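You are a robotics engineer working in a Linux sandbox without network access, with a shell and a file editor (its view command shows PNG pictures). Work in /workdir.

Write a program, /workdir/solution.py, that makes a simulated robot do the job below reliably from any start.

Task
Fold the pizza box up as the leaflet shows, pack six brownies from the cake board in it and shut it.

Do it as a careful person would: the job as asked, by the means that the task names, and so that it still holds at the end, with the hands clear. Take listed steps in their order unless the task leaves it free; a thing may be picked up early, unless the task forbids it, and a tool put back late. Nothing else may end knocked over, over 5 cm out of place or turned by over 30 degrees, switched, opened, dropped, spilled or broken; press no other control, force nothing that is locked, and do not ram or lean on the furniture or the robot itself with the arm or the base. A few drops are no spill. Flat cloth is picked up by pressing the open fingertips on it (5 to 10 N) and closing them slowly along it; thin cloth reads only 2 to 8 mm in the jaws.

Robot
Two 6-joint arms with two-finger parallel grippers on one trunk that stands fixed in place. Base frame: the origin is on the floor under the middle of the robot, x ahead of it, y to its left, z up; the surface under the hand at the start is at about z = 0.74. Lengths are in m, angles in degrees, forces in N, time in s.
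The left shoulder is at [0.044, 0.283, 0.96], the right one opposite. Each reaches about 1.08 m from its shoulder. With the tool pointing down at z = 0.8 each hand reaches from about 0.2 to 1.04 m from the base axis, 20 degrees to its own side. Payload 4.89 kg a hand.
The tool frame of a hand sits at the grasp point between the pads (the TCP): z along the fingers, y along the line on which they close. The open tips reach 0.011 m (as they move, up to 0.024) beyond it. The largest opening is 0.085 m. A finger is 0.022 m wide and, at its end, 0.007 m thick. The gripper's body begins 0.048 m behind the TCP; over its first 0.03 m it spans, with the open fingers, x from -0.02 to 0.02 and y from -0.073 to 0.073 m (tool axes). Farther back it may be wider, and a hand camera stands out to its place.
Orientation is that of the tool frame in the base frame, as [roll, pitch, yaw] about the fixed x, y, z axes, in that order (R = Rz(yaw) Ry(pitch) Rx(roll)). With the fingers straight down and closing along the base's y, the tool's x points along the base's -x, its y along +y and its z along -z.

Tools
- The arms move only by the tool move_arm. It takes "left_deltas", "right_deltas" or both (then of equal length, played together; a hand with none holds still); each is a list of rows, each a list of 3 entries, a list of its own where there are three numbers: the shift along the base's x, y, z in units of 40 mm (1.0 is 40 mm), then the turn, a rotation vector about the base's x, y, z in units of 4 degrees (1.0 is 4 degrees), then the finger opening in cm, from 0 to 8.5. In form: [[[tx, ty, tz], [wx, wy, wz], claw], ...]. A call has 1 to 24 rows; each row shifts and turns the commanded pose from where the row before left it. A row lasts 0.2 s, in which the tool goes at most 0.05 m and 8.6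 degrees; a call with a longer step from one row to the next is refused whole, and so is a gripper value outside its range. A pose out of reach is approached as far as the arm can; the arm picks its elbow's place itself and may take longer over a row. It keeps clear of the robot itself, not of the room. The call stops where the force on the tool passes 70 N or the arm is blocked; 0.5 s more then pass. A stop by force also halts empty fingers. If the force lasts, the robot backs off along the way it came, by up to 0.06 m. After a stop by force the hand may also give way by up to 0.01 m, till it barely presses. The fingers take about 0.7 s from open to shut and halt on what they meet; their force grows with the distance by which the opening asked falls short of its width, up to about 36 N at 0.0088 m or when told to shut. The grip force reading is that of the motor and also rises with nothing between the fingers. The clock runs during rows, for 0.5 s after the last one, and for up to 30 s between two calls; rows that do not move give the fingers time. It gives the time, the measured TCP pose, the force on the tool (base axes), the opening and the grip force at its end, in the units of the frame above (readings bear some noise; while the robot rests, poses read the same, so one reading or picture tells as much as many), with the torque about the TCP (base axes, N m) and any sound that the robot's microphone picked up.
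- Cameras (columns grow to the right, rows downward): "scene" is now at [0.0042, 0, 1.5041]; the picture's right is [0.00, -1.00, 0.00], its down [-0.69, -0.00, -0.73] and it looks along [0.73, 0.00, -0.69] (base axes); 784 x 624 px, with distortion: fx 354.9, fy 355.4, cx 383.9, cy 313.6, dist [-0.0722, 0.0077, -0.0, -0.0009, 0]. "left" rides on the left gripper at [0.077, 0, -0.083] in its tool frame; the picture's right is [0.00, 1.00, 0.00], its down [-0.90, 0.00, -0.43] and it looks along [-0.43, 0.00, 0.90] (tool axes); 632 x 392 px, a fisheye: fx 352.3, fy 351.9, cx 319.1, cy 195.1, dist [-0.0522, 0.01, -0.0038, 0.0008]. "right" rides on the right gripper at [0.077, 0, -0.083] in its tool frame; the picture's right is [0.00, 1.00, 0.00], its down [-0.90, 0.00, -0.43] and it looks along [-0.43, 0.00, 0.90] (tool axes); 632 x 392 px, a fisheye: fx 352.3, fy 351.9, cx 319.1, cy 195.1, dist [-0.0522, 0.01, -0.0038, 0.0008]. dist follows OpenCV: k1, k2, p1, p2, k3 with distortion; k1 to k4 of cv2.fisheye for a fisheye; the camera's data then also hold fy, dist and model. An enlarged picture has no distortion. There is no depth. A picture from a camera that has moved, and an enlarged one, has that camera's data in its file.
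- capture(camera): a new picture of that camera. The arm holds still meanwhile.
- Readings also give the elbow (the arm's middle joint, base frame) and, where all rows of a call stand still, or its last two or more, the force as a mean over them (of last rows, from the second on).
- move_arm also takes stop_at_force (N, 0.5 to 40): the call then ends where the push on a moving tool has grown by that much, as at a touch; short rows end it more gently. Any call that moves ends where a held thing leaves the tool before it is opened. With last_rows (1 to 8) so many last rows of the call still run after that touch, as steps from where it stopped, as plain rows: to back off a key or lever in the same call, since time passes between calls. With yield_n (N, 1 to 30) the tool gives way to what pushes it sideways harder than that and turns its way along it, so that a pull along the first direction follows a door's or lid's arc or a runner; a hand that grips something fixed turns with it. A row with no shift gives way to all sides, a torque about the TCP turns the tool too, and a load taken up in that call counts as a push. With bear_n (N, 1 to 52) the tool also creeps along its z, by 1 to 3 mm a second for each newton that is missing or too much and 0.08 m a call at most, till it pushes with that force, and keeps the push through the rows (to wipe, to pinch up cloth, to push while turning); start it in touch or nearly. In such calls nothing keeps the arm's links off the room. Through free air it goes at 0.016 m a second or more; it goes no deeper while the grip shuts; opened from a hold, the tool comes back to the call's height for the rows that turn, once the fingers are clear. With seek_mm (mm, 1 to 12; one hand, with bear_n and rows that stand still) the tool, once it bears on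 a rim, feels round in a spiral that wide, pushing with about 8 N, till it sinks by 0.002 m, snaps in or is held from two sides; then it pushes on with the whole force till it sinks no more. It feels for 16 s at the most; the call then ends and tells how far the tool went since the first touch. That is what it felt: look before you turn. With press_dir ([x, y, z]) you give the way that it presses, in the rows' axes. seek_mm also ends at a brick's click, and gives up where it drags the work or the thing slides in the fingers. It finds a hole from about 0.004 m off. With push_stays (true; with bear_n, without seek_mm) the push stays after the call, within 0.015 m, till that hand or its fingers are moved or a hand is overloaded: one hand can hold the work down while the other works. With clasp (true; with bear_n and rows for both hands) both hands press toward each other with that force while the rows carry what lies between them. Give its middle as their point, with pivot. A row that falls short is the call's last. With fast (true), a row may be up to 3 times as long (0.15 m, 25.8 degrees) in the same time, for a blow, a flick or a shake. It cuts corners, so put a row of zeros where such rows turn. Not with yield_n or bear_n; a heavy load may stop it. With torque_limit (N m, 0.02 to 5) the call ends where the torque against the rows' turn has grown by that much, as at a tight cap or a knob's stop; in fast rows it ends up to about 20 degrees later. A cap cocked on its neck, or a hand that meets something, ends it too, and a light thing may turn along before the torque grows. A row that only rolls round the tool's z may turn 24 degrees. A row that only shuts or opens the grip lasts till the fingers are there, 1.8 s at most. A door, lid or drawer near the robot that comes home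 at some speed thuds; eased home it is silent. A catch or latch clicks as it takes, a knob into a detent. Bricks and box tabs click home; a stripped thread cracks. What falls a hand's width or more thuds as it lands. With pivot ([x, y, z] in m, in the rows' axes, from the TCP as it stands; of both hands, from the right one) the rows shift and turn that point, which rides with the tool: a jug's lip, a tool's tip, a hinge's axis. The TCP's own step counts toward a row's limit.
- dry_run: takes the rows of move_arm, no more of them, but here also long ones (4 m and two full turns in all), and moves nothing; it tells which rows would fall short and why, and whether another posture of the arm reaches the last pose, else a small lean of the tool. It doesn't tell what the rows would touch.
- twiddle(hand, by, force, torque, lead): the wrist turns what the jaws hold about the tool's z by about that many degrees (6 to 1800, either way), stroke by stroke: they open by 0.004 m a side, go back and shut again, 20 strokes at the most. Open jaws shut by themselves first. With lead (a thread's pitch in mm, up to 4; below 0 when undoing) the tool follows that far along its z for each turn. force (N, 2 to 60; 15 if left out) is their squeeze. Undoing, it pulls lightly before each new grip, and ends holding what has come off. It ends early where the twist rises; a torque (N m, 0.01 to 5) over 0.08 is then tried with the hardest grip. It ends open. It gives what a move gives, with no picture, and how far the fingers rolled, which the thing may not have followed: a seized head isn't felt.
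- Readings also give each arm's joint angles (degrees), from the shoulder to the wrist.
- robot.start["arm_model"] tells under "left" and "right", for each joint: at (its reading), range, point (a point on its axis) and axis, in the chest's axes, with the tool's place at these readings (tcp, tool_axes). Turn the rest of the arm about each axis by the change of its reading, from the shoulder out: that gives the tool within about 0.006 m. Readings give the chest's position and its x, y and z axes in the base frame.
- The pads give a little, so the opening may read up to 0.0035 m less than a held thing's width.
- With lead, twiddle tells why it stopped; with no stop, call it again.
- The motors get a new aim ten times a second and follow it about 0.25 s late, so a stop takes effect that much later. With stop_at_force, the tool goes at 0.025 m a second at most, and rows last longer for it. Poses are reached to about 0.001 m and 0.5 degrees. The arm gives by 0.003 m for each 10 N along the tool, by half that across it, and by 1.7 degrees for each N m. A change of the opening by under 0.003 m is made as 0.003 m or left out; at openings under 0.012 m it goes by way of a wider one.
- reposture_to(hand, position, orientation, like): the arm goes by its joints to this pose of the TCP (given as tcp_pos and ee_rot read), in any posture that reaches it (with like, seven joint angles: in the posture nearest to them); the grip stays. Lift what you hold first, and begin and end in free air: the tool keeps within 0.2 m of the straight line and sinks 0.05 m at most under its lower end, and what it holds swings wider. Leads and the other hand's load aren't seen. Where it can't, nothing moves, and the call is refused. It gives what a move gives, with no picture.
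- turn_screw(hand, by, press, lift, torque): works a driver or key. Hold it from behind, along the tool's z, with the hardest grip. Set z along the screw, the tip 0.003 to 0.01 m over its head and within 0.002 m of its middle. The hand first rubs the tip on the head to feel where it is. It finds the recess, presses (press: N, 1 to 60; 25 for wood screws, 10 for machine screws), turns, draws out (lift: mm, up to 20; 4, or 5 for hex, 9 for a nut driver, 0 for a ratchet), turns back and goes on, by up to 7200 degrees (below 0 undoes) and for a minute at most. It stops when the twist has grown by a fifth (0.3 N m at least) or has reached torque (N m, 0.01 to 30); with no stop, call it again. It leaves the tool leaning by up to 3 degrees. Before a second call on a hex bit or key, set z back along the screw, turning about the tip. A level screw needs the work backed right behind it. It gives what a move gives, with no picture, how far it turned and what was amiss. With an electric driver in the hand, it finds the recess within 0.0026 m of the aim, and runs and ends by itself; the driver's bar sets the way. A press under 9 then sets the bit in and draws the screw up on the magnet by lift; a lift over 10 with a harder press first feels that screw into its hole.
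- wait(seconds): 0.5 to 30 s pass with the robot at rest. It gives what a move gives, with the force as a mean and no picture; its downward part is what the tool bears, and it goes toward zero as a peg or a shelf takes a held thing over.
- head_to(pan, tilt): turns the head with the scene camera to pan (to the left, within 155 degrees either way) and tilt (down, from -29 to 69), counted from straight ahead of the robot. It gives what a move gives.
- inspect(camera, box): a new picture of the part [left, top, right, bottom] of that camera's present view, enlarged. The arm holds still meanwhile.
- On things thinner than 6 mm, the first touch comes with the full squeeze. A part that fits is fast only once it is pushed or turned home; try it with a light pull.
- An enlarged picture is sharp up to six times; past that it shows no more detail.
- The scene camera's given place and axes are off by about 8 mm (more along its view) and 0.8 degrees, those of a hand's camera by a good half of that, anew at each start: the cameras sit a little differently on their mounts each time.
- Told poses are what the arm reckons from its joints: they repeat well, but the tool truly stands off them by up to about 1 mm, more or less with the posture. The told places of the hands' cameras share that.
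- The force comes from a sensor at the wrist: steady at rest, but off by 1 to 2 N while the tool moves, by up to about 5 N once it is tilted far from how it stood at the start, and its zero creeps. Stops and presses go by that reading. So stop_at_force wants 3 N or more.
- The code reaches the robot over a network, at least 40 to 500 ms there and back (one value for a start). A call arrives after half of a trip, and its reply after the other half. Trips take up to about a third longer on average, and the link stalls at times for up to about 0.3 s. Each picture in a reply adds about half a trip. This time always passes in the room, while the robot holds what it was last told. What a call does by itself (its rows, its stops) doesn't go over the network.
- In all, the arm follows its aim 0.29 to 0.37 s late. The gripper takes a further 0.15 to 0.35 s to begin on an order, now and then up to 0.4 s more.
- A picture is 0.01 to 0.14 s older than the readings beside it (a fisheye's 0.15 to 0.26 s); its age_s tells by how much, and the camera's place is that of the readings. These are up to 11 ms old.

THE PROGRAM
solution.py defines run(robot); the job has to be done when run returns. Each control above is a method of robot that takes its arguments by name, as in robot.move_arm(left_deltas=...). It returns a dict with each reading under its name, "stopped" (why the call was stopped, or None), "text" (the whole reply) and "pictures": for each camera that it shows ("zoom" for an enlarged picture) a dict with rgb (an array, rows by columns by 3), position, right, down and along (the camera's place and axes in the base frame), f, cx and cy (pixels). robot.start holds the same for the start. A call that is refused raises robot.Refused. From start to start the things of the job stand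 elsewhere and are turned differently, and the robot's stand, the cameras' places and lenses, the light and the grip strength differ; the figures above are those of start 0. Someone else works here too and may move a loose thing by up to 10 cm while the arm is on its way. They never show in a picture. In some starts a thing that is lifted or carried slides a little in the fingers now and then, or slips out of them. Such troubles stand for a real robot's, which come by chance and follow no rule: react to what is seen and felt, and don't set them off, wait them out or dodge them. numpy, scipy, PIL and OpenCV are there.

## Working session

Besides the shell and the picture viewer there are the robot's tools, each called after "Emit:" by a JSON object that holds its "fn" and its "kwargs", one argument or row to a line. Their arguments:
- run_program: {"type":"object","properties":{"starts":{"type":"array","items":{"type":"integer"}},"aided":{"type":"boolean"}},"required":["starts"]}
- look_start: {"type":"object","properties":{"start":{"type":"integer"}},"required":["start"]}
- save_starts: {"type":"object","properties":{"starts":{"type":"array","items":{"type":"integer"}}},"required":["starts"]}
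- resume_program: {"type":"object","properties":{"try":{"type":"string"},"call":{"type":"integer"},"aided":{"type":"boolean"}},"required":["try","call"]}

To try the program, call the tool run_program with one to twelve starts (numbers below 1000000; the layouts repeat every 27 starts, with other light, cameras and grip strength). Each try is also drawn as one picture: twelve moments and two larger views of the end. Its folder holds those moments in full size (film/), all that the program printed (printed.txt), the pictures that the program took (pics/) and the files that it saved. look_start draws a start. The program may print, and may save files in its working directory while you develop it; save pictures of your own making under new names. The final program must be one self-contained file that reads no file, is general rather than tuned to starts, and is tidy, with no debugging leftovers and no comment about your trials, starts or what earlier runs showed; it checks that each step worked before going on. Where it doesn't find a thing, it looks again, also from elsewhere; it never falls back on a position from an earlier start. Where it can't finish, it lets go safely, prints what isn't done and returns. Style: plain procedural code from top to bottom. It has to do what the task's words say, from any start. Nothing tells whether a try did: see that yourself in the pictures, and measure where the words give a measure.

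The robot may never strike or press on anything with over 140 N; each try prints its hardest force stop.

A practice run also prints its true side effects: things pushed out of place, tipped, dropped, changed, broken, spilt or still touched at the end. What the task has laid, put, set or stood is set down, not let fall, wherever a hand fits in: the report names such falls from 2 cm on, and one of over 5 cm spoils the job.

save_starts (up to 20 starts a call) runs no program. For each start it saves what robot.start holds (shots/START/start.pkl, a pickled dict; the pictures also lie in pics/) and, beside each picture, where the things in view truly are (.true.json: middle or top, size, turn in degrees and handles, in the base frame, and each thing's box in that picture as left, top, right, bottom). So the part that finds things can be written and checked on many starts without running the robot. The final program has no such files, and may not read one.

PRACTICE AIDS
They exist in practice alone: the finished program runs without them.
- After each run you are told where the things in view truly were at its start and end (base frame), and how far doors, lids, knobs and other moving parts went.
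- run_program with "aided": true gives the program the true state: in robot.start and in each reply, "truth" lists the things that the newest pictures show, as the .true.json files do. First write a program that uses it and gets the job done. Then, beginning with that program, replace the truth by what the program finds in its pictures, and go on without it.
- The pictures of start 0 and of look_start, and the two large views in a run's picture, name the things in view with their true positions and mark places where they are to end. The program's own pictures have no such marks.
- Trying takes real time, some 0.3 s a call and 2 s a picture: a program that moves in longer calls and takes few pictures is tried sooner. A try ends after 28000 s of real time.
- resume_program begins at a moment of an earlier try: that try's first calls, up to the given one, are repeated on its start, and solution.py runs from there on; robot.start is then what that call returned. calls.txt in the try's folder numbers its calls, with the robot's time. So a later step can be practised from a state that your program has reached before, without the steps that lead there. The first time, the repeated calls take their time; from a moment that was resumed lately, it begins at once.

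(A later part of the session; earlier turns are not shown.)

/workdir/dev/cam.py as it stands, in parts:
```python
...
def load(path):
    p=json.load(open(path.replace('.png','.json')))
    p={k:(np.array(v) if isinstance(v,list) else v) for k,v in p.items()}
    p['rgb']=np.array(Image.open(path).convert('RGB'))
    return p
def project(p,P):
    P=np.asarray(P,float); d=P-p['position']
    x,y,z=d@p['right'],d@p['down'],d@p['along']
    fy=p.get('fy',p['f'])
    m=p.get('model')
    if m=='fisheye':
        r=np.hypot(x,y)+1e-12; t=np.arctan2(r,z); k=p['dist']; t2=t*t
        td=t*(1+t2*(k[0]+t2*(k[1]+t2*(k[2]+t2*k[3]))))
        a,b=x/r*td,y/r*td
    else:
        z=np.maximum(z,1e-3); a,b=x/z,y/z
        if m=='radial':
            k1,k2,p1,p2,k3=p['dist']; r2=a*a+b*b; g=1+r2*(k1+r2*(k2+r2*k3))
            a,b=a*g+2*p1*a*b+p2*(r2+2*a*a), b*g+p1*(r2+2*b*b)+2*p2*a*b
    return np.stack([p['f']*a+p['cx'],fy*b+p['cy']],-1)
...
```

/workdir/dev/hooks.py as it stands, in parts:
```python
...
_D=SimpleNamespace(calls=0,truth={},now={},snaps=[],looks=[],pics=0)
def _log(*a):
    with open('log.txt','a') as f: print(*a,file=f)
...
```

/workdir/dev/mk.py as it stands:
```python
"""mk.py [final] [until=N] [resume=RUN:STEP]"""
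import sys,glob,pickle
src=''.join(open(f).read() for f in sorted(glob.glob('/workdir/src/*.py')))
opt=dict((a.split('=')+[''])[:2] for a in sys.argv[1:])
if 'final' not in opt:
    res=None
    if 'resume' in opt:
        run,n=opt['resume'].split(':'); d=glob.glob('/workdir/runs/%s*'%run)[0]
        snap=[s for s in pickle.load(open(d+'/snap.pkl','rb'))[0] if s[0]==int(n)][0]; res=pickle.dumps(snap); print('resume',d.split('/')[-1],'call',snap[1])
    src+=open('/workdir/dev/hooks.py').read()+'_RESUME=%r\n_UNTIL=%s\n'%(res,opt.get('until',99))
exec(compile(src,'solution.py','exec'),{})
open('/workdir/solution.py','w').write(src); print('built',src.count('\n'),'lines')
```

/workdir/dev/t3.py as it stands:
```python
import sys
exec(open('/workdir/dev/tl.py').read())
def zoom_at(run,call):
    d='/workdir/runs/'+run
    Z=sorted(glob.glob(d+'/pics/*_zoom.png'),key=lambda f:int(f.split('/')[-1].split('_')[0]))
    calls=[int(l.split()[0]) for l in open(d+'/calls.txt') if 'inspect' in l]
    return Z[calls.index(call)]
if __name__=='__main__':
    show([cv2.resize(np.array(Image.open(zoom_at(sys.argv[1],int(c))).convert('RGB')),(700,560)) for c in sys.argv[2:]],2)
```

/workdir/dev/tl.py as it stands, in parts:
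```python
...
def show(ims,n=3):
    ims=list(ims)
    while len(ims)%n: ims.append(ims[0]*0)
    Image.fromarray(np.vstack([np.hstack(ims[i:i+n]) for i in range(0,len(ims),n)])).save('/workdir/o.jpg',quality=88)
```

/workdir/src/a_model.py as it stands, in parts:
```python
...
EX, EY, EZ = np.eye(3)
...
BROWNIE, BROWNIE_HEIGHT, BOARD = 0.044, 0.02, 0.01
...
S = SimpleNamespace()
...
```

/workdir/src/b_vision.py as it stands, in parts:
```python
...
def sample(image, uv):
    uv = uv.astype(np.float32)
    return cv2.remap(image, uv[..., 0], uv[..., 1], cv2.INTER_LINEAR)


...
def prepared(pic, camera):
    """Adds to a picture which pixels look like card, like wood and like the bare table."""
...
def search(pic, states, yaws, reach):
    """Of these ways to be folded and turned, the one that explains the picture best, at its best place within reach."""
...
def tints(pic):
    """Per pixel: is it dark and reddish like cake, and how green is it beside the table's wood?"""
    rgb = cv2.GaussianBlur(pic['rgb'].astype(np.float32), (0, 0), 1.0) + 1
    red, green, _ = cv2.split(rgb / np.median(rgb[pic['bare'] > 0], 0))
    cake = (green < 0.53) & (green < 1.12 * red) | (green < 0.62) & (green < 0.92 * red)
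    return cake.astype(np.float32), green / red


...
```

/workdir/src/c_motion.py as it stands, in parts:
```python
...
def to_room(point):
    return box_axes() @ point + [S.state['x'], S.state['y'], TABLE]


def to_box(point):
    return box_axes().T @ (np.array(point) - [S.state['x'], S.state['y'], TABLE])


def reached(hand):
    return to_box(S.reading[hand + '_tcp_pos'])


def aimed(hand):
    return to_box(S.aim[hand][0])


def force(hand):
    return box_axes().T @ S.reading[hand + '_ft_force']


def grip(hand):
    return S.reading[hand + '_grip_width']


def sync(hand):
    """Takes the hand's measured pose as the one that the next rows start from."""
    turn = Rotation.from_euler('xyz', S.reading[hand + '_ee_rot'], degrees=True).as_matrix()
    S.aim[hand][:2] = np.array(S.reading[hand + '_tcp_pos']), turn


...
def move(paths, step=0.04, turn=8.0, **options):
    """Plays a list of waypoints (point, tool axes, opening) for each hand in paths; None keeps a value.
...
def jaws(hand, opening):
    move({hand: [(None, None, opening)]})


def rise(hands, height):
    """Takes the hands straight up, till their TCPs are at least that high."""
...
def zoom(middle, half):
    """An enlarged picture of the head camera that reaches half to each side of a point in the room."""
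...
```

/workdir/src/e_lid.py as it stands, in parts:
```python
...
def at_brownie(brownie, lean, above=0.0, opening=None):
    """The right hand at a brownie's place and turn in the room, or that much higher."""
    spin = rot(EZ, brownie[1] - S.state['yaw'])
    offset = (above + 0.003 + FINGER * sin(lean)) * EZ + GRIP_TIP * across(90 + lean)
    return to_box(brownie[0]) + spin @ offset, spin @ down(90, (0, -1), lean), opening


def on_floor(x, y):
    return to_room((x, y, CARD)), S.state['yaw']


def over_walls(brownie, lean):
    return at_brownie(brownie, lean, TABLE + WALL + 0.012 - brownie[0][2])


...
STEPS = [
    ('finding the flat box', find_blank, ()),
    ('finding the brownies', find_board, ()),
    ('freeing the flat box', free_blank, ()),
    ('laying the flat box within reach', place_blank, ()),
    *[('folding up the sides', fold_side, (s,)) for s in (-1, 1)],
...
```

View /workdir/o.jpg

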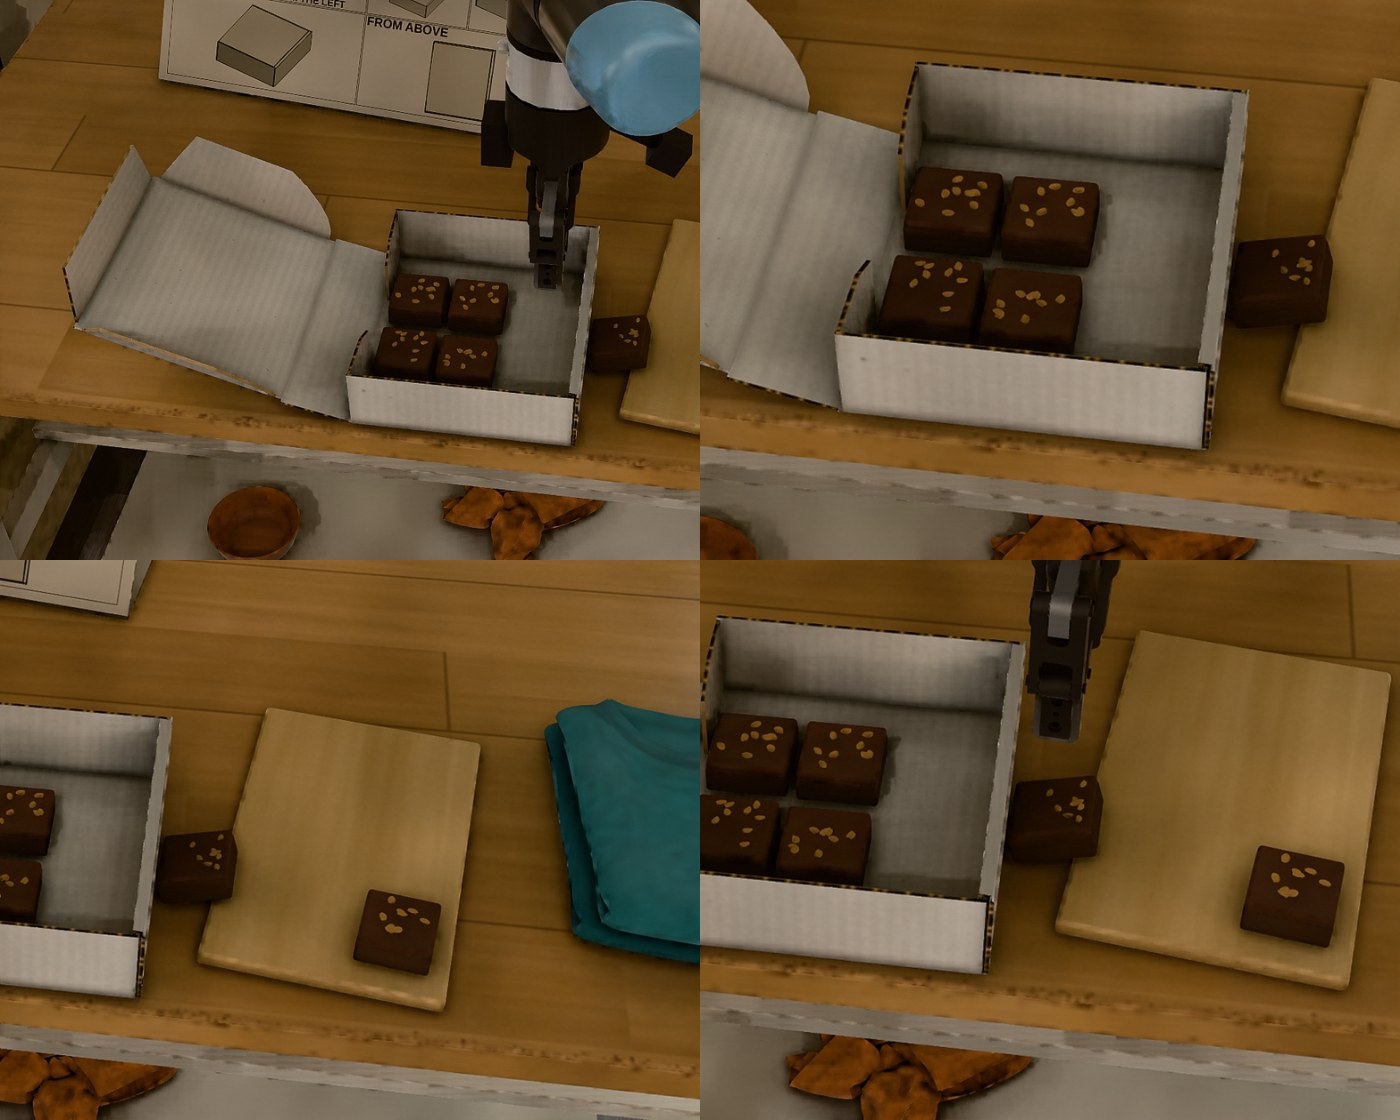

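```bash
cd /workdir && cat dev/xp.py && cat > dev/x70.py <<'E'
def _show(tag):
    t=[(np.round(to_box(t['centre'])*1000,1).tolist(),t['tilt']) for t in _D.list if t['name']=='brownie' and to_box(t['centre'])[1]<-0.03 and to_box(t['centre'])[1]>-0.2]
    _log('  X',tag,reached('right')*1000,grip('right'),S.reading['right_finger_force'],force('right'),t)
def _exp(attempt,*a):
    sync('right'); S.aim['right'][2]=4.15
    S.robot.capture(camera='right'); zoom(to_room((0,-0.1,0.04)),0.12); _show('gripped')
    p=aimed('right'); br=(to_room((-0.030,-0.150,0.010)),S.state['yaw']-3)
    with suppress(Slipped): move({'right':[over_walls(br,0)]},step=0.015)
    S.robot.capture(camera='right'); zoom(to_room((0,-0.1,0.04)),0.12); _show('lifted')
    a=aimed('right'); b=over_walls(on_floor(0.033,-0.047),0)[0]
    for f in (0.25,0.5,1):
        with suppress(Slipped): move({'right':[(a+(b-a)*f,)]},step=0.025)
        S.robot.capture(camera='right'); zoom(to_room((0,-0.1,0.04)),0.12); _show(f)
STEPS[24]=('x',_exp,())
E
python3 dev/xp.py dev/x70.py resume=061_start70:24 until=25
```

```text
"""xp.py FILE : builds solution.py from src + hooks + an experiment that defines run()"""
import sys,glob,subprocess
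subprocess.run(['python3','/workdir/dev/mk.py']+sys.argv[2:],check=True)
src=open('/workdir/solution.py').read()+'\n'+open(sys.argv[1]).read()
exec(compile(src,'solution.py','exec'),{}); open('/workdir/solution.py','w').write(src); print('xp ok')
resume 061_start70 call 422
built 1548 lines
xp ok
```

Emit:
{"fn": "resume_program", "kwargs": {
  "try": "061_start70",
  "call": 436,
  "aided": true
}}

```text
start 70: the program ran to its end; ended at 965 s after 17 calls; force stops 0; side effects: brownie is still touched; picture: runs/062_start70/film.png
truly, at the start (base frame, m): pizza box middle [0.794, 0.219, 0.741], turned -14.0 degrees; brownie middle [0.806, -0.036, 0.76], turned -98.0 degrees; pizza box inside top [0.795, 0.22, 0.742], turned -14.0 degrees; brownie middle [0.795, -0.114, 0.76], turned -98.0 degrees; brownie middle [0.885, -0.047, 0.76], turned -94.0 degrees; brownie middle [0.716, -0.103, 0.76], turned -99.0 degrees; brownie middle [0.875, -0.124, 0.76], turned -98.0 degrees; brownie middle [0.727, -0.026, 0.76], turned -94.0 degrees; pizza box left back ear middle [0.701, 0.355, 0.741], turned to 0.0 degrees (shut 90.0, open 0.0); pizza box left lid wing middle [0.737, 0.462, 0.741], turned to 0.0 degrees (shut 90.0, open 0.0); pizza box left side middle [0.675, 0.247, 0.741], turned to -0.0 degrees (shut 90.0, open 0.0); pizza box back wall middle [0.82, 0.327, 0.741], turned to -0.0 degrees (shut 90.0, open 0.0); pizza box lid middle [0.846, 0.432, 0.741], turned to 0.0 degrees (shut 90.0, open 0.0); pizza box left front ear middle [0.649, 0.138, 0.741], turned to -0.0 degrees (shut 90.0, open 0.0); cake board middle [0.801, -0.075, 0.745], turned -98.0 degrees; pizza box lid flap middle [0.87, 0.532, 0.741], turned to 0.0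 degrees (shut 90.0, open 0.0)
truly, at the end (base frame, m): pizza box middle [0.773, 0.185, 0.741], turned 7.0 degrees; brownie middle [0.8, 0.243, 0.752], turned -83.0 degrees; pizza box inside top [0.773, 0.187, 0.742], turned 7.0 degrees; brownie middle [0.735, 0.234, 0.752], turned -83.0 degrees; brownie middle [0.805, 0.194, 0.752], turned -83.0 degrees; brownie middle [0.739, 0.186, 0.752], turned -82.0 degrees; brownie middle [0.789, 0.074, 0.797], turned -91.0 degrees; brownie middle [0.717, -0.103, 0.76], turned -99.0 degrees; pizza box wall top middle [0.784, 0.103, 0.794], turned to 84.1 degrees (shut 90.0, open 0.0); pizza box front wall middle [0.784, 0.1, 0.768], turned to 89.5 degrees (shut 90.0, open 0.0); pizza box inner wall middle [0.783, 0.106, 0.769], turned to 95.1 degrees (shut 90.0, open 0.0); pizza box right front ear middle [0.85, 0.111, 0.768], turned to 89.6 degrees (shut 90.0, open 0.0); pizza box left front ear middle [0.717, 0.095, 0.768], turned to 89.6 degrees (shut 90.0, open 0.0); pizza box right side middle [0.869, 0.197, 0.768], turned to 89.3 degrees (shut 90.0, open 0.0); pizza box left side middle [0.678, 0.173, 0.768], turned to 89.3 degrees (shut 90.0, open 0.0); cake board middle [0.801, -0.075, 0.745], turned -98.0 degrees
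truly, parts that move: pizza box left back ear turns from 90 (shut) to 0 (open) degrees: 0 at the start, -77 to 172 on the way, 92.2 at the end; pizza box left lid wing turns from 90 (shut) to 0 (open) degrees: 0 at the start, -0.2 to 109.6 on the way, 55.3 at the end; pizza box left side turns from 90 (shut) to 0 (open) degrees: -0 at the start, -2.6 to 161.8 on the way, 89.3 at the end; pizza box back wall turns from 90 (shut) to 0 (open) degrees: -0 at the start, -1.9 to 14.7 on the way, 14.7 at the end; pizza box lid turns from 90 (shut) to 0 (open) degrees: 0 at the start, -0.3 to 21.5 on the way, 4.9 at the end; pizza box left front ear turns from 90 (shut) to 0 (open) degrees: -0 at the start, -76.7 to 156.7 on the way, 89.6 at the end; pizza box lid flap turns from 90 (shut) to 0 (open) degrees: 0 at the start, 0 to 125.2 on the way, 64.4 at the end; pizza box front wall turns from 90 (shut) to 0 (open) degrees: -0 at the start, -3.4 to 90.6 on the way, 89.5 at the end
The box is folded, packed with six brownies and shut.
```

```bash
cd /workdir && grep -E "^  X" runs/062_start70/log.txt | cut -c1-220; ls runs/062_start70/pics | grep png | tr '\n' ' '; python3 - <<'E'
import glob
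exec(open('/workdir/dev/tl.py').read())
R=sorted(glob.glob('/workdir/runs/062_start70/pics/*_right.png'))[-5:]
Z=sorted(glob.glob('/workdir/runs/062_start70/pics/*_zoom.png'))[-5:]
f=lambda p:cv2.resize(np.array(Image.open(p).convert('RGB')),(480,340))
show([f(p) for p in R[:3]]+[f(p) for p in Z[:3]]+[f(R[3]),f(R[4]),f(Z[4])],3)
E
```

```text
  X gripped [ -31.5 -150.1   33. ] 0.0428 1.6 [0.6 0.5 2.8] [([-31.5, -148.6, 20.0], 0)]
  X lifted [ -29.8 -149.8   86.8] 0.042 0.7 [0.8 0.9 0. ] [([-30.5, -147.6, 58.0], 2)]
  X 0.25 [ -14.1 -123.6   86.9] 0.042 1.8 [0.4 0.8 0.1] [([-14.4, -121.7, 58.0], 1)]
  X 0.5 [  1.2 -98.9  87.5] 0.042 1.4 [ 0.4 -0.6  0.9] [([0.7, -97.7, 58.0], 4)]
  X 1 [ 33.6 -46.8  87.2] 0.042 1.3 [ 0.6 -1.1  0.8] [([31.9, -48.9, 57.0], 16)]
495_scene.png 497_right.png 498_zoom.png 500_right.png 501_zoom.png 503_right.png 504_zoom.png 506_right.png 507_zoom.png 509_right.png 510_zoom.png 
```

View /workdir/o.jpg

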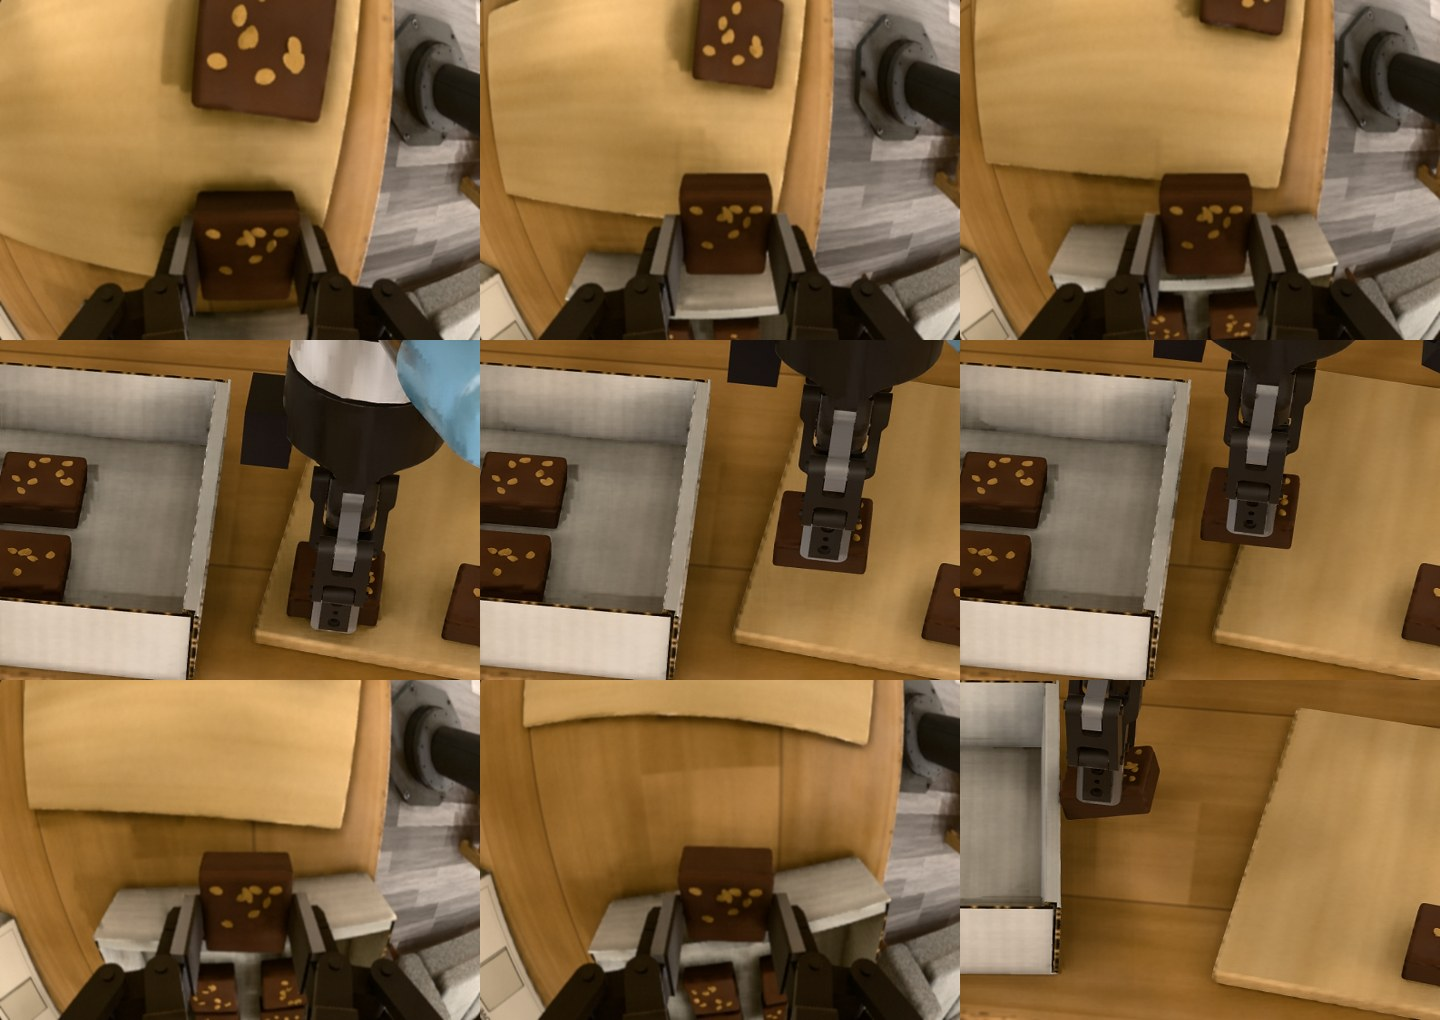

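```bash
cd /workdir && cat > dev/picks.py <<'E'
import glob,re,sys
import numpy as np
rows=[]
for d in sorted(sum([glob.glob('/workdir/runs/%s*'%r) for r in sys.argv[1:]],[])):
    L=open(d+'/log.txt').read().splitlines()
    def P(l):
        m=re.search(r'r\[([^\]]*)\] F\[([^\]]*)\] w([\d.]+)',l)
        return np.array(m[1].split(),float),np.array(m[2].split(),float),float(m[3])
    for i,l in enumerate(L):
        if 'HOLD' in l and 'pick_up' in l:
            prev=[x for x in L[max(0,i-8):i] if x.startswith('  m')]
            try:
                desc=[x for x in prev if P(x)[2]>60][-1]; g=prev[-1]
            except Exception: continue
            nxt=[x for x in L[i+1:i+14]]
            lift=[x for x in nxt if x.startswith('  m')][0]
            bad=[x[:70] for x in nxt if x.startswith('FAIL')]
            stops=sum('left the tool' in x for x in nxt)
            hold=eval(re.search(r'\[.*\]',l)[0])
            rows.append((d.split('/')[-1],P(desc)[0][2],P(g)[1][2]-P(desc)[1][2],P(g)[2],np.mean(hold),P(lift)[2],stops,sum('left the tool' in x for x in prev),bad))
print(len(rows))
A=np.array([r[1:8] for r in rows],float)
print('dFz pct',np.percentile(A[:,1],[10,50,75,90,97]),'w',np.percentile(A[:,2],[5,50,95]),'hold',np.percentile(A[:,3],[5,50,95]))
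for r in rows:
    if r[2]>1.5 or abs(r[5]-r[3])>0.35 or r[6] or r[8]: print(r[0],'z%.1f dF%.1f w%.1f f%.1f wl%.1f stops%d pre%d'%r[1:8],r[8][:1])
E
python3 dev/picks.py 052 053 055 056 061 | cut -c1-170
```

```text
214
dFz pct [-0.2    0.6    0.875  2.1    2.922] w [39.965 42.    42.8  ] hold [0.825 1.45  2.885]
052_start11 z35.1 dF-0.3 w42.5 f1.0 wl42.0 stops0 pre1 []
052_start11 z34.5 dF1.8 w36.1 f3.4 wl42.0 stops1 pre0 []
052_start11 z32.7 dF0.5 w42.5 f1.0 wl42.0 stops0 pre0 []
052_start2 z32.5 dF0.7 w42.0 f1.7 wl41.6 stops0 pre0 []
052_start5 z31.8 dF1.5 w42.1 f2.0 wl41.6 stops0 pre0 []
053_start12 z35.8 dF-0.2 w42.1 f1.2 wl41.7 stops0 pre1 []
053_start13 z33.0 dF2.7 w41.2 f3.0 wl40.8 stops0 pre0 []
053_start13 z33.0 dF2.4 w41.6 f2.4 wl41.6 stops0 pre0 []
053_start4 z31.6 dF3.2 w41.2 f3.0 wl41.2 stops0 pre0 []
053_start4 z30.6 dF0.8 w42.8 f1.5 wl42.4 stops0 pre1 []
055_start1 z34.0 dF2.2 w41.2 f1.6 wl41.2 stops0 pre0 []
055_start1 z33.6 dF4.7 w39.2 f4.0 wl38.8 stops0 pre0 []
055_start1 z36.0 dF0.4 w42.0 f1.1 wl42.0 stops1 pre0 []
055_start1 z34.2 dF2.3 w40.8 f2.0 wl40.8 stops1 pre0 []
055_start1 z32.4 dF0.5 w42.0 f1.0 wl41.6 stops0 pre1 []
055_start14 z34.3 dF-0.2 w50.0 f1.1 wl42.2 stops0 pre1 []
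055_start14 z31.1 dF3.4 w44.5 f3.5 wl40.5 stops1 pre0 []
055_start16 z34.6 dF0.3 w42.0 f1.2 wl42.0 stops1 pre0 []
055_start16 z31.5 dF2.2 w40.9 f3.1 wl40.9 stops0 pre0 []
055_start17 z36.7 dF0.7 w43.2 f1.4 wl42.0 stops0 pre1 []
055_start17 z34.3 dF0.2 w43.2 f1.4 wl42.0 stops0 pre1 []
055_start17 z35.2 dF-0.1 w44.5 f1.5 wl41.5 stops0 pre1 []
055_start17 z32.2 dF0.1 w44.5 f1.4 wl41.5 stops0 pre1 []
055_start18 z35.6 dF2.1 w36.7 f0.8 wl42.1 stops1 pre0 []
055_start18 z34.0 dF1.6 w42.4 f1.8 wl42.1 stops1 pre0 []
055_start18 z35.3 dF2.7 w35.6 f0.2 wl50.5 stops0 pre0 ['FAIL 22 pack_brownie ((0.033, 0.006, -0.006),) 0 call 349 no brownie i']
055_start18 z34.4 dF0.4 w42.1 f1.0 wl41.6 stops0 pre0 []
055_start18 z33.2 dF0.0 w39.2 f1.2 wl42.1 stops0 pre0 []
055_start19 z34.2 dF0.3 w42.5 f1.0 wl41.9 stops0 pre1 []
055_start19 z34.8 dF0.0 w42.5 f1.0 wl41.9 stops0 pre1 []
055_start19 z32.8 dF0.7 w41.6 f1.3 wl41.6 stops1 pre0 []
055_start8 z37.2 dF2.4 w40.7 f2.6 wl40.7 stops0 pre0 []
055_start8 z36.2 dF3.0 w40.5 f2.7 wl40.5 stops0 pre0 []
056_start47 z35.5 dF-0.5 w42.9 f1.1 wl42.5 stops0 pre1 []
056_start47 z35.4 dF0.5 w42.5 f1.2 wl42.1 stops0 pre0 []
056_start47 z34.1 dF0.1 w42.9 f2.3 wl41.0 stops0 pre1 []
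056_start47 z32.8 dF1.8 w42.1 f1.4 wl42.1 stops0 pre0 []
056_start48 z36.2 dF-0.5 w42.5 f1.0 wl42.0 stops0 pre1 []
056_start48 z31.7 dF0.7 w41.3 f1.1 wl42.0 stops0 pre1 []
056_start50 z34.2 dF1.6 w40.0 f2.4 wl40.0 stops0 pre0 ['FAIL 21 pack_brownie ((-0.033, 0.054, 0.045),) 0 call 351 something is']
056_start50 z34.4 dF0.7 w40.3 f2.1 wl40.3 stops1 pre0 []
056_start51 z34.4 dF3.2 w36.0 f1.1 wl42.4 stops1 pre0 []
056_start51 z31.3 dF1.4 w42.0 f1.8 wl41.6 stops1 pre0 []
056_start52 z37.2 dF0.6 w39.2 f4.2 wl39.7 stops0 pre0 []
056_start52 z33.9 dF2.5 w40.8 f3.1 wl40.8 stops0 pre0 []
056_start52 z31.7 dF2.1 w42.4 f2.3 wl41.9 stops0 pre0 []
056_start53 z31.2 dF1.9 w42.0 f1.5 wl42.0 stops0 pre1 []
061_start27 z35.3 dF2.0 w40.8 f2.2 wl40.8 stops0 pre0 []
061_start27 z33.5 dF2.8 w40.3 f2.8 wl40.1 stops0 pre0 []
061_start27 z35.4 dF1.4 w35.5 f1.0 wl42.0 stops0 pre1 []
061_start27 z33.0 dF-0.6 w41.5 f0.9 wl42.0 stops0 pre1 []
061_start33 z36.3 dF0.8 w42.0 f2.6 wl41.6 stops0 pre0 []
061_start33 z35.6 dF0.5 w42.4 f1.3 wl42.4 stops1 pre0 []
061_start33 z33.2 dF-0.3 w42.4 f4.9 wl42.0 stops0 pre1 []
061_start37 z34.3 dF-0.1 w51.5 f0.8 wl42.1 stops0 pre1 []
061_start38 z34.1 dF2.4 w41.7 f1.8 wl41.7 stops0 pre0 []
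061_start38 z34.1 dF2.1 w42.0 f1.5 wl42.0 stops0 pre0 []
061_start38 z31.3 dF4.7 w41.2 f2.3 wl41.2 stops0 pre0 []
061_start43 z35.8 dF0.0 w51.1 f1.3 wl42.0 stops0 pre1 []
061_start43 z33.4 dF1.6 w42.0 f1.1 wl41.6 stops0 pre1 []
061_start70 z35.4 dF0.9 w40.3 f1.2 wl42.4 stops1 pre0 []
061_start70 z33.7 dF2.3 w42.4 f2.1 wl42.0 stops0 pre0 []
061_start70 z32.7 dF4.8 w42.8 f1.8 wl43.7 stops1 pre0 ['FAIL 22 pack_brownie ((0.033, 0.006, -0.006),) 0 call 363 a brownie sl']
061_start70 z34.7 dF2.2 w42.4 f1.8 wl42.0 stops0 pre0 []
061_start70 z31.8 dF2.4 w42.8 f1.7 wl42.0 stops0 pre0 []
```

```bash
cd /workdir && cat > dev/x70.py <<'E'
def _br():
    p=np.array(S.reading['right_tcp_pos'])
    t=min((t for t in _D.list if t['name']=='brownie'),key=lambda t:np.linalg.norm(np.array(t['centre'])-p))
    return np.array(t['centre']),(t['yaw']+45)%90-45,t['tilt']
def _exp(attempt,*a):
    sync('right'); S.aim['right'][2]=6.4
    br=(to_room((-0.031,-0.149,0.010)),S.state['yaw']-3)
    move({'right':[at_brownie(br,0,0.06,6.4)]})
    for n in range(36):
        h=(-0.002,0.0005,0.003)[n%3]; lean=(0,14)[n//3%2]
        try:
            S.robot.capture(camera='right'); c,y,_=_br(); br=(np.array([c[0],c[1],0.75]),y)
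            move({'right':[at_brownie(br,lean,0.02,6.4)]}); sync('right')
            move({'right':[at_brownie(br,lean,h)]},step=0.004,stop_at_force=4); f0=force('right')[2]
            sync('right'); move({'right':[at_brownie(br,lean,h,4.9)]}); f1=force('right')[2]; e=(reached('right')[2]-at_brownie(br,lean)[0][2])*1000
            st=''
            try: jaws('right',4.15)
            except Slipped: st+='G'; jaws('right',4.15)
            f2=force('right')[2]; w=grip('right'); ff=np.mean([S.robot.wait(seconds=0.5)['right_finger_force'] for _ in range(2)])
            S.robot.capture(camera='right'); d0=S.reading['right_tcp_pos'][2]-_br()[0][2]
            for _ in range(3):
                try: move({'right':[over_walls(br,lean)]},step=0.015); break
                except Slipped: st+='L'
            S.robot.capture(camera='right'); c,y,tl=_br(); d1=S.reading['right_tcp_pos'][2]-c[2]
            _log('  X n%d h%.1f lean%d e%.1f dF %.1f %.1f w%.1f f%.1f | w%.1f slide %.0f tilt %d %s'%(n,h*1000,lean,e,f1-f0,f2-f0,w*1000,ff,grip('right')*1000,(d1-d0)*1000,tl,st))
            with suppress(Slipped): move({'right':[at_brownie(br,lean,h+0.002+min(0.017,d1-d0))]},step=0.01)
            with suppress(Slipped): move({'right':[at_brownie(br,lean,h)]},step=0.002,stop_at_force=3)
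            move({'right':[(None,None,6.4)]*3})
            move({'right':[at_brownie(br,lean,0.03)]})
        except Exception as e: _log('  X err',n,repr(e)); sync('right'); jaws('right',6.4); rise(['right'],0.08)
STEPS[24]=('x',_exp,())
E
python3 dev/xp.py dev/x70.py resume=061_start70:24 until=25
```

```text
resume 061_start70 call 422
built 1548 lines
xp ok
```

Emit:
{"fn": "resume_program", "kwargs": {
  "try": "061_start70",
  "call": 428,
  "aided": true
}}

```text
start 70: the program ran to its end; ended at 1736 s after 511 calls; force stops 0; side effects: none; picture: runs/063_start70/film.png
truly, at the start (base frame, m): pizza box middle [0.794, 0.219, 0.741], turned -14.0 degrees; brownie middle [0.806, -0.036, 0.76], turned -98.0 degrees; pizza box inside top [0.795, 0.22, 0.742], turned -14.0 degrees; brownie middle [0.795, -0.114, 0.76], turned -98.0 degrees; brownie middle [0.885, -0.047, 0.76], turned -94.0 degrees; brownie middle [0.716, -0.103, 0.76], turned -99.0 degrees; brownie middle [0.875, -0.124, 0.76], turned -98.0 degrees; brownie middle [0.727, -0.026, 0.76], turned -94.0 degrees; pizza box left back ear middle [0.701, 0.355, 0.741], turned to 0.0 degrees (shut 90.0, open 0.0); pizza box left lid wing middle [0.737, 0.462, 0.741], turned to 0.0 degrees (shut 90.0, open 0.0); pizza box left side middle [0.675, 0.247, 0.741], turned to -0.0 degrees (shut 90.0, open 0.0); pizza box back wall middle [0.82, 0.327, 0.741], turned to -0.0 degrees (shut 90.0, open 0.0); pizza box lid middle [0.846, 0.432, 0.741], turned to 0.0 degrees (shut 90.0, open 0.0); pizza box left front ear middle [0.649, 0.138, 0.741], turned to -0.0 degrees (shut 90.0, open 0.0); cake board middle [0.801, -0.075, 0.745], turned -98.0 degrees; pizza box lid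 flap middle [0.87, 0.532, 0.741], turned to 0.0 degrees (shut 90.0, open 0.0)
truly, at the end (base frame, m): pizza box middle [0.756, 0.125, 0.741], turned 0.0 degrees; brownie middle [0.789, 0.179, 0.752], turned -90.0 degrees; pizza box inside top [0.756, 0.126, 0.742], turned 0.0 degrees; brownie middle [0.724, 0.178, 0.752], turned -90.0 degrees; brownie middle [0.789, 0.13, 0.752], turned -90.0 degrees; brownie middle [0.722, 0.13, 0.752], turned -90.0 degrees; brownie middle [0.709, -0.022, 0.76], turned -94.0 degrees; brownie middle [0.718, -0.102, 0.76], turned -99.0 degrees; pizza box left front ear middle [0.688, 0.042, 0.768], turned to 89.6 degrees (shut 90.0, open 0.0); pizza box wall top middle [0.756, 0.042, 0.794], turned to 84.1 degrees (shut 90.0, open 0.0); pizza box front wall middle [0.756, 0.039, 0.768], turned to 89.5 degrees (shut 90.0, open 0.0); pizza box inner wall middle [0.756, 0.045, 0.769], turned to 95.1 degrees (shut 90.0, open 0.0); cake board middle [0.803, -0.074, 0.745], turned -98.0 degrees; pizza box right front ear middle [0.823, 0.042, 0.768], turned to 89.6 degrees (shut 90.0, open 0.0); pizza box left side middle [0.659, 0.125, 0.768], turned to 89.3 degrees (shut 90.0, open 0.0); pizza box right side middle [0.852, 0.125, 0.768], turned to 89.3 degrees (shut 90.0, open 0.0)
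truly, parts that move: pizza box left back ear turns from 90 (shut) to 0 (open) degrees: 0 at the start, -77 to 172 on the way, 92.2 at the end; pizza box left lid wing turns from 90 (shut) to 0 (open) degrees: 0 at the start, -0.2 to 109.6 on the way, 55.3 at the end; pizza box left side turns from 90 (shut) to 0 (open) degrees: -0 at the start, -2.6 to 161.8 on the way, 89.3 at the end; pizza box back wall turns from 90 (shut) to 0 (open) degrees: -0 at the start, -1.9 to 14.7 on the way, 14.7 at the end; pizza box lid turns from 90 (shut) to 0 (open) degrees: 0 at the start, -0.3 to 21.5 on the way, 4.9 at the end; pizza box left front ear turns from 90 (shut) to 0 (open) degrees: -0 at the start, -76.7 to 156.7 on the way, 89.6 at the end; pizza box lid flap turns from 90 (shut) to 0 (open) degrees: 0 at the start, 0 to 125.2 on the way, 64.4 at the end; pizza box front wall turns from 90 (shut) to 0 (open) degrees: -0 at the start, -3.4 to 90.6 on the way, 89.5 at the end
The box is folded, packed with six brownies and shut.
```

```bash
cd /workdir && grep -E "^  X" runs/063_start70/log.txt | cut -c1-120
```

```text
  X n0 h-2.0 lean0 e-1.4 dF 2.3 5.0 w41.2 f1.7 | w41.2 slide 0 tilt 0 
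  X n1 h0.5 lean0 e1.4 dF 0.1 0.3 w42.0 f1.3 | w42.0 slide 3 tilt 0 
  X n2 h3.0 lean0 e3.3 dF 0.3 0.3 w42.4 f1.1 | w42.4 slide -0 tilt 1 G
  X n3 h-2.0 lean14 e-1.6 dF 1.1 2.5 w42.8 f1.8 | w42.4 slide -0 tilt 0 
  X n4 h0.5 lean14 e0.9 dF 0.3 0.7 w42.0 f1.5 | w42.0 slide -0 tilt 0 
  X n5 h3.0 lean14 e2.6 dF -0.5 0.0 w42.4 f1.1 | w42.4 slide -1 tilt 0 
  X n6 h-2.0 lean0 e-1.4 dF 2.1 5.4 w42.8 f3.1 | w42.0 slide 1 tilt 0 
  X n7 h0.5 lean0 e0.2 dF -0.3 -0.1 w51.2 f3.9 | w42.0 slide 0 tilt 0 
  X n8 h3.0 lean0 e2.8 dF -0.5 0.2 w41.6 f2.2 | w41.6 slide -0 tilt 0 
  X n9 h-2.0 lean14 e-1.4 dF -0.2 2.3 w42.4 f1.8 | w42.0 slide 1 tilt 0 
  X n10 h0.5 lean14 e0.4 dF -0.5 0.7 w41.6 f1.1 | w41.6 slide 0 tilt 0 
  X n11 h3.0 lean14 e3.4 dF -0.3 0.0 w42.0 f1.1 | w42.0 slide -0 tilt 0 
  X n12 h-2.0 lean0 e-1.0 dF 2.2 5.1 w39.9 f4.2 | w40.7 slide 0 tilt 0 L
  X n13 h0.5 lean0 e0.3 dF 0.0 0.6 w42.4 f0.9 | w42.4 slide -0 tilt 0 
  X n14 h3.0 lean0 e2.9 dF 0.0 0.3 w41.6 f1.9 | w41.6 slide 0 tilt 0 
  X n15 h-2.0 lean14 e-1.4 dF -0.1 1.8 w42.4 f1.6 | w42.4 slide 1 tilt 0 L
  X n16 h0.5 lean14 e0.3 dF -0.5 0.3 w42.0 f1.4 | w42.0 slide -0 tilt 0 
  X n17 h3.0 lean14 e2.8 dF -0.2 -0.2 w42.4 f0.9 | w42.4 slide -0 tilt 0 G
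  X n18 h-2.0 lean0 e-1.4 dF 1.5 4.7 w42.8 f2.4 | w42.0 slide -0 tilt 0 
  X n19 h0.5 lean0 e0.8 dF 0.2 3.0 w37.2 f0.9 | w42.4 slide -1 tilt 0 L
  X n20 h3.0 lean0 e2.7 dF -0.1 -0.2 w42.0 f1.1 | w42.0 slide -0 tilt 0 
  X n21 h-2.0 lean14 e-1.5 dF 2.4 4.5 w42.4 f1.4 | w42.4 slide 1 tilt 0 
  X n22 h0.5 lean14 e0.7 dF -0.5 0.2 w41.6 f1.7 | w41.6 slide 0 tilt 0 
  X n23 h3.0 lean14 e2.1 dF -0.1 1.2 w42.0 f1.1 | w42.0 slide 0 tilt 0 
  X n24 h-2.0 lean0 e-1.5 dF 2.1 -0.1 w42.0 f1.7 | w42.0 slide 0 tilt 0 G
  X n25 h0.5 lean0 e0.3 dF -0.1 -0.2 w42.0 f1.5 | w42.0 slide -0 tilt 0 G
  X n26 h3.0 lean0 e3.1 dF -0.1 -0.1 w48.3 f1.5 | w42.0 slide 0 tilt 0 
  X n27 h-2.0 lean14 e-1.4 dF 0.4 2.5 w42.8 f1.7 | w42.4 slide 0 tilt 0 L
  X n28 h0.5 lean14 e0.1 dF 0.2 0.6 w42.0 f1.6 | w42.0 slide -0 tilt 0 
  X n29 h3.0 lean14 e3.5 dF -0.1 0.0 w42.0 f1.7 | w42.0 slide 1 tilt 0 
  X n30 h-2.0 lean0 e-1.5 dF 2.0 3.9 w42.8 f2.8 | w42.0 slide 1 tilt 0 
  X n31 h0.5 lean0 e0.6 dF -0.3 -0.1 w41.6 f1.5 | w41.6 slide 0 tilt 0 
  X n32 h3.0 lean0 e2.9 dF -0.1 0.3 w42.0 f1.1 | w42.0 slide -0 tilt 0 
  X err 33 Slipped('something slipped in the fingers')
  X n34 h0.5 lean14 e0.5 dF -0.2 0.4 w42.0 f1.0 | w42.0 slide 0 tilt 0 
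  X n35 h3.0 lean14 e3.2 dF 0.4 1.0 w39.9 f4.0 | w42.0 slide -1 tilt 0 L
```

```bash
cd /workdir && cat dev/cam.py | head -20 && cat > dev/t4.py <<'E'
exec(open('/workdir/dev/t3.py').read().split("if __name__")[0])
st={('right',i):0 for i in range(6)}
def rights(run):
    return sorted(glob.glob('/workdir/runs/%s/pics/*_right.png'%run),key=lambda f:int(f.split('/')[-1].split('_')[0]))
def sag(first,now,place,half=0.016):
    steps=np.linspace(-half,half,33)
    top=np.stack(np.meshgrid(steps,steps,[BROWNIE_HEIGHT]),-1)[:,:,0]+place
    def patch(pic,drop): return sample(pic['rgb'][...,1].astype(np.float32),project(first,st,top-drop*EZ)).ravel()
    c=[(np.corrcoef(patch(first,0),patch(now,d))[0,1],d) for d in np.arange(0,0.02,0.0005)]
    return max(c),c[0][0]
def P(f): return prepared(load(f),'right')
def place(p):
    R=np.array([p['right'],p['down'],p['along']]); y=R[0]; z=-0.43*R[1]+0.9*R[2]; x=np.cross(y,z); tcp=p['position']-0.077*x+0.083*z
    q=tcp+0.0202*z; q[2]=0.75; return q
R=rights('062_start70')[-5:]; a=P(R[0])
for f in R[1:]: print('062',sag(a,P(f),place(a)))
R=rights('063_start70'); R=[f for f in R if int(f.split('/')[-1].split('_')[0])>480]
ps=[P(f) for f in R]; out=[]
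for a,b in zip(ps,ps[1:]):
    if 0.045<b['position'][2]-a['position'][2]<0.06 : (c,d),c0=sag(a,b,place(a)); out.append('%.2f/%.1f'%(c,d*1000))
print(out)
E
python3 dev/t4.py
```

```text
import numpy as np, cv2, json
from PIL import Image
def load(path):
    p=json.load(open(path.replace('.png','.json')))
    p={k:(np.array(v) if isinstance(v,list) else v) for k,v in p.items()}
    p['rgb']=np.array(Image.open(path).convert('RGB'))
    return p
def project(p,P):
    P=np.asarray(P,float); d=P-p['position']
    x,y,z=d@p['right'],d@p['down'],d@p['along']
    fy=p.get('fy',p['f'])
    m=p.get('model')
    if m=='fisheye':
        r=np.hypot(x,y)+1e-12; t=np.arctan2(r,z); k=p['dist']; t2=t*t
        td=t*(1+t2*(k[0]+t2*(k[1]+t2*(k[2]+t2*k[3]))))
        a,b=x/r*td,y/r*td
    else:
        z=np.maximum(z,1e-3); a,b=x/z,y/z
        if m=='radial':
            k1,k2,p1,p2,k3=p['dist']; r2=a*a+b*b; g=1+r2*(k1+r2*(k2+r2*k3))
062 ((np.float64(0.9316501771860501), np.float64(0.0155)), np.float64(-0.1508896868031225))
062 ((np.float64(0.9379557765153926), np.float64(0.0155)), np.float64(-0.1136257917415428))
062 ((np.float64(0.8766332140780094), np.float64(0.0155)), np.float64(-0.12188361167871324))
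062 ((np.float64(0.6281203334034472), np.float64(0.0155)), np.float64(-0.24070006483157677))
['0.99/0.0', '0.97/3.0', '0.99/0.0', '0.97/0.0', '0.99/0.0', '0.99/0.0', '0.99/0.0', '0.99/0.0', '0.99/0.0', '0.98/0.0', '0.99/0.0', '0.98/0.0', '0.92/0.0', '0.99/0.0', '0.99/0.0', '0.98/0.0', '0.98/0.0', '0.99/0.0', '0.99/0.0', '0.99/0.0', '0.99/0.0', '0.98/0.0', '0.98/0.0', '0.97/0.0', '0.99/0.0', '0.99/0.0', '0.99/0.0', '0.98/0.0', '0.99/0.0', '0.99/0.0', '0.97/0.5', '0.99/0.0', '1.00/0.0', '0.99/0.0', '0.99/0.0']
```

```bash
cd /workdir && cat > dev/t5.py <<'E'
exec(open('/workdir/dev/t3.py').read().split("if __name__")[0])
ims=[]
for run,call in (('061_start70',458),('061_start70',456)):
    pic=prepared(load(zoom_at(run,call)),'scene')
    rgb=cv2.GaussianBlur(pic['rgb'].astype(np.float32),(0,0),1.0)+1
    med=np.median(rgb[pic['bare']>0],0); print(med)
    r,g,b=cv2.split(rgb/med); cake,gr=tints(pic)
    f=lambda x,lo,hi:cv2.applyColorMap(np.uint8(np.clip((x-lo)/(hi-lo),0,1)*255),cv2.COLORMAP_TURBO)[...,::-1]
    ims+=[cv2.resize(i,(480,384)) for i in (np.uint8(np.dstack([cake*255]*3)),f(g/r,0.6,1.3),f(b/r,0.5,3))]
show(ims)
E
python3 dev/t5.py
```

```text
[112.32  76.68  27.63]
[120.26  81.68  30.94]
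```

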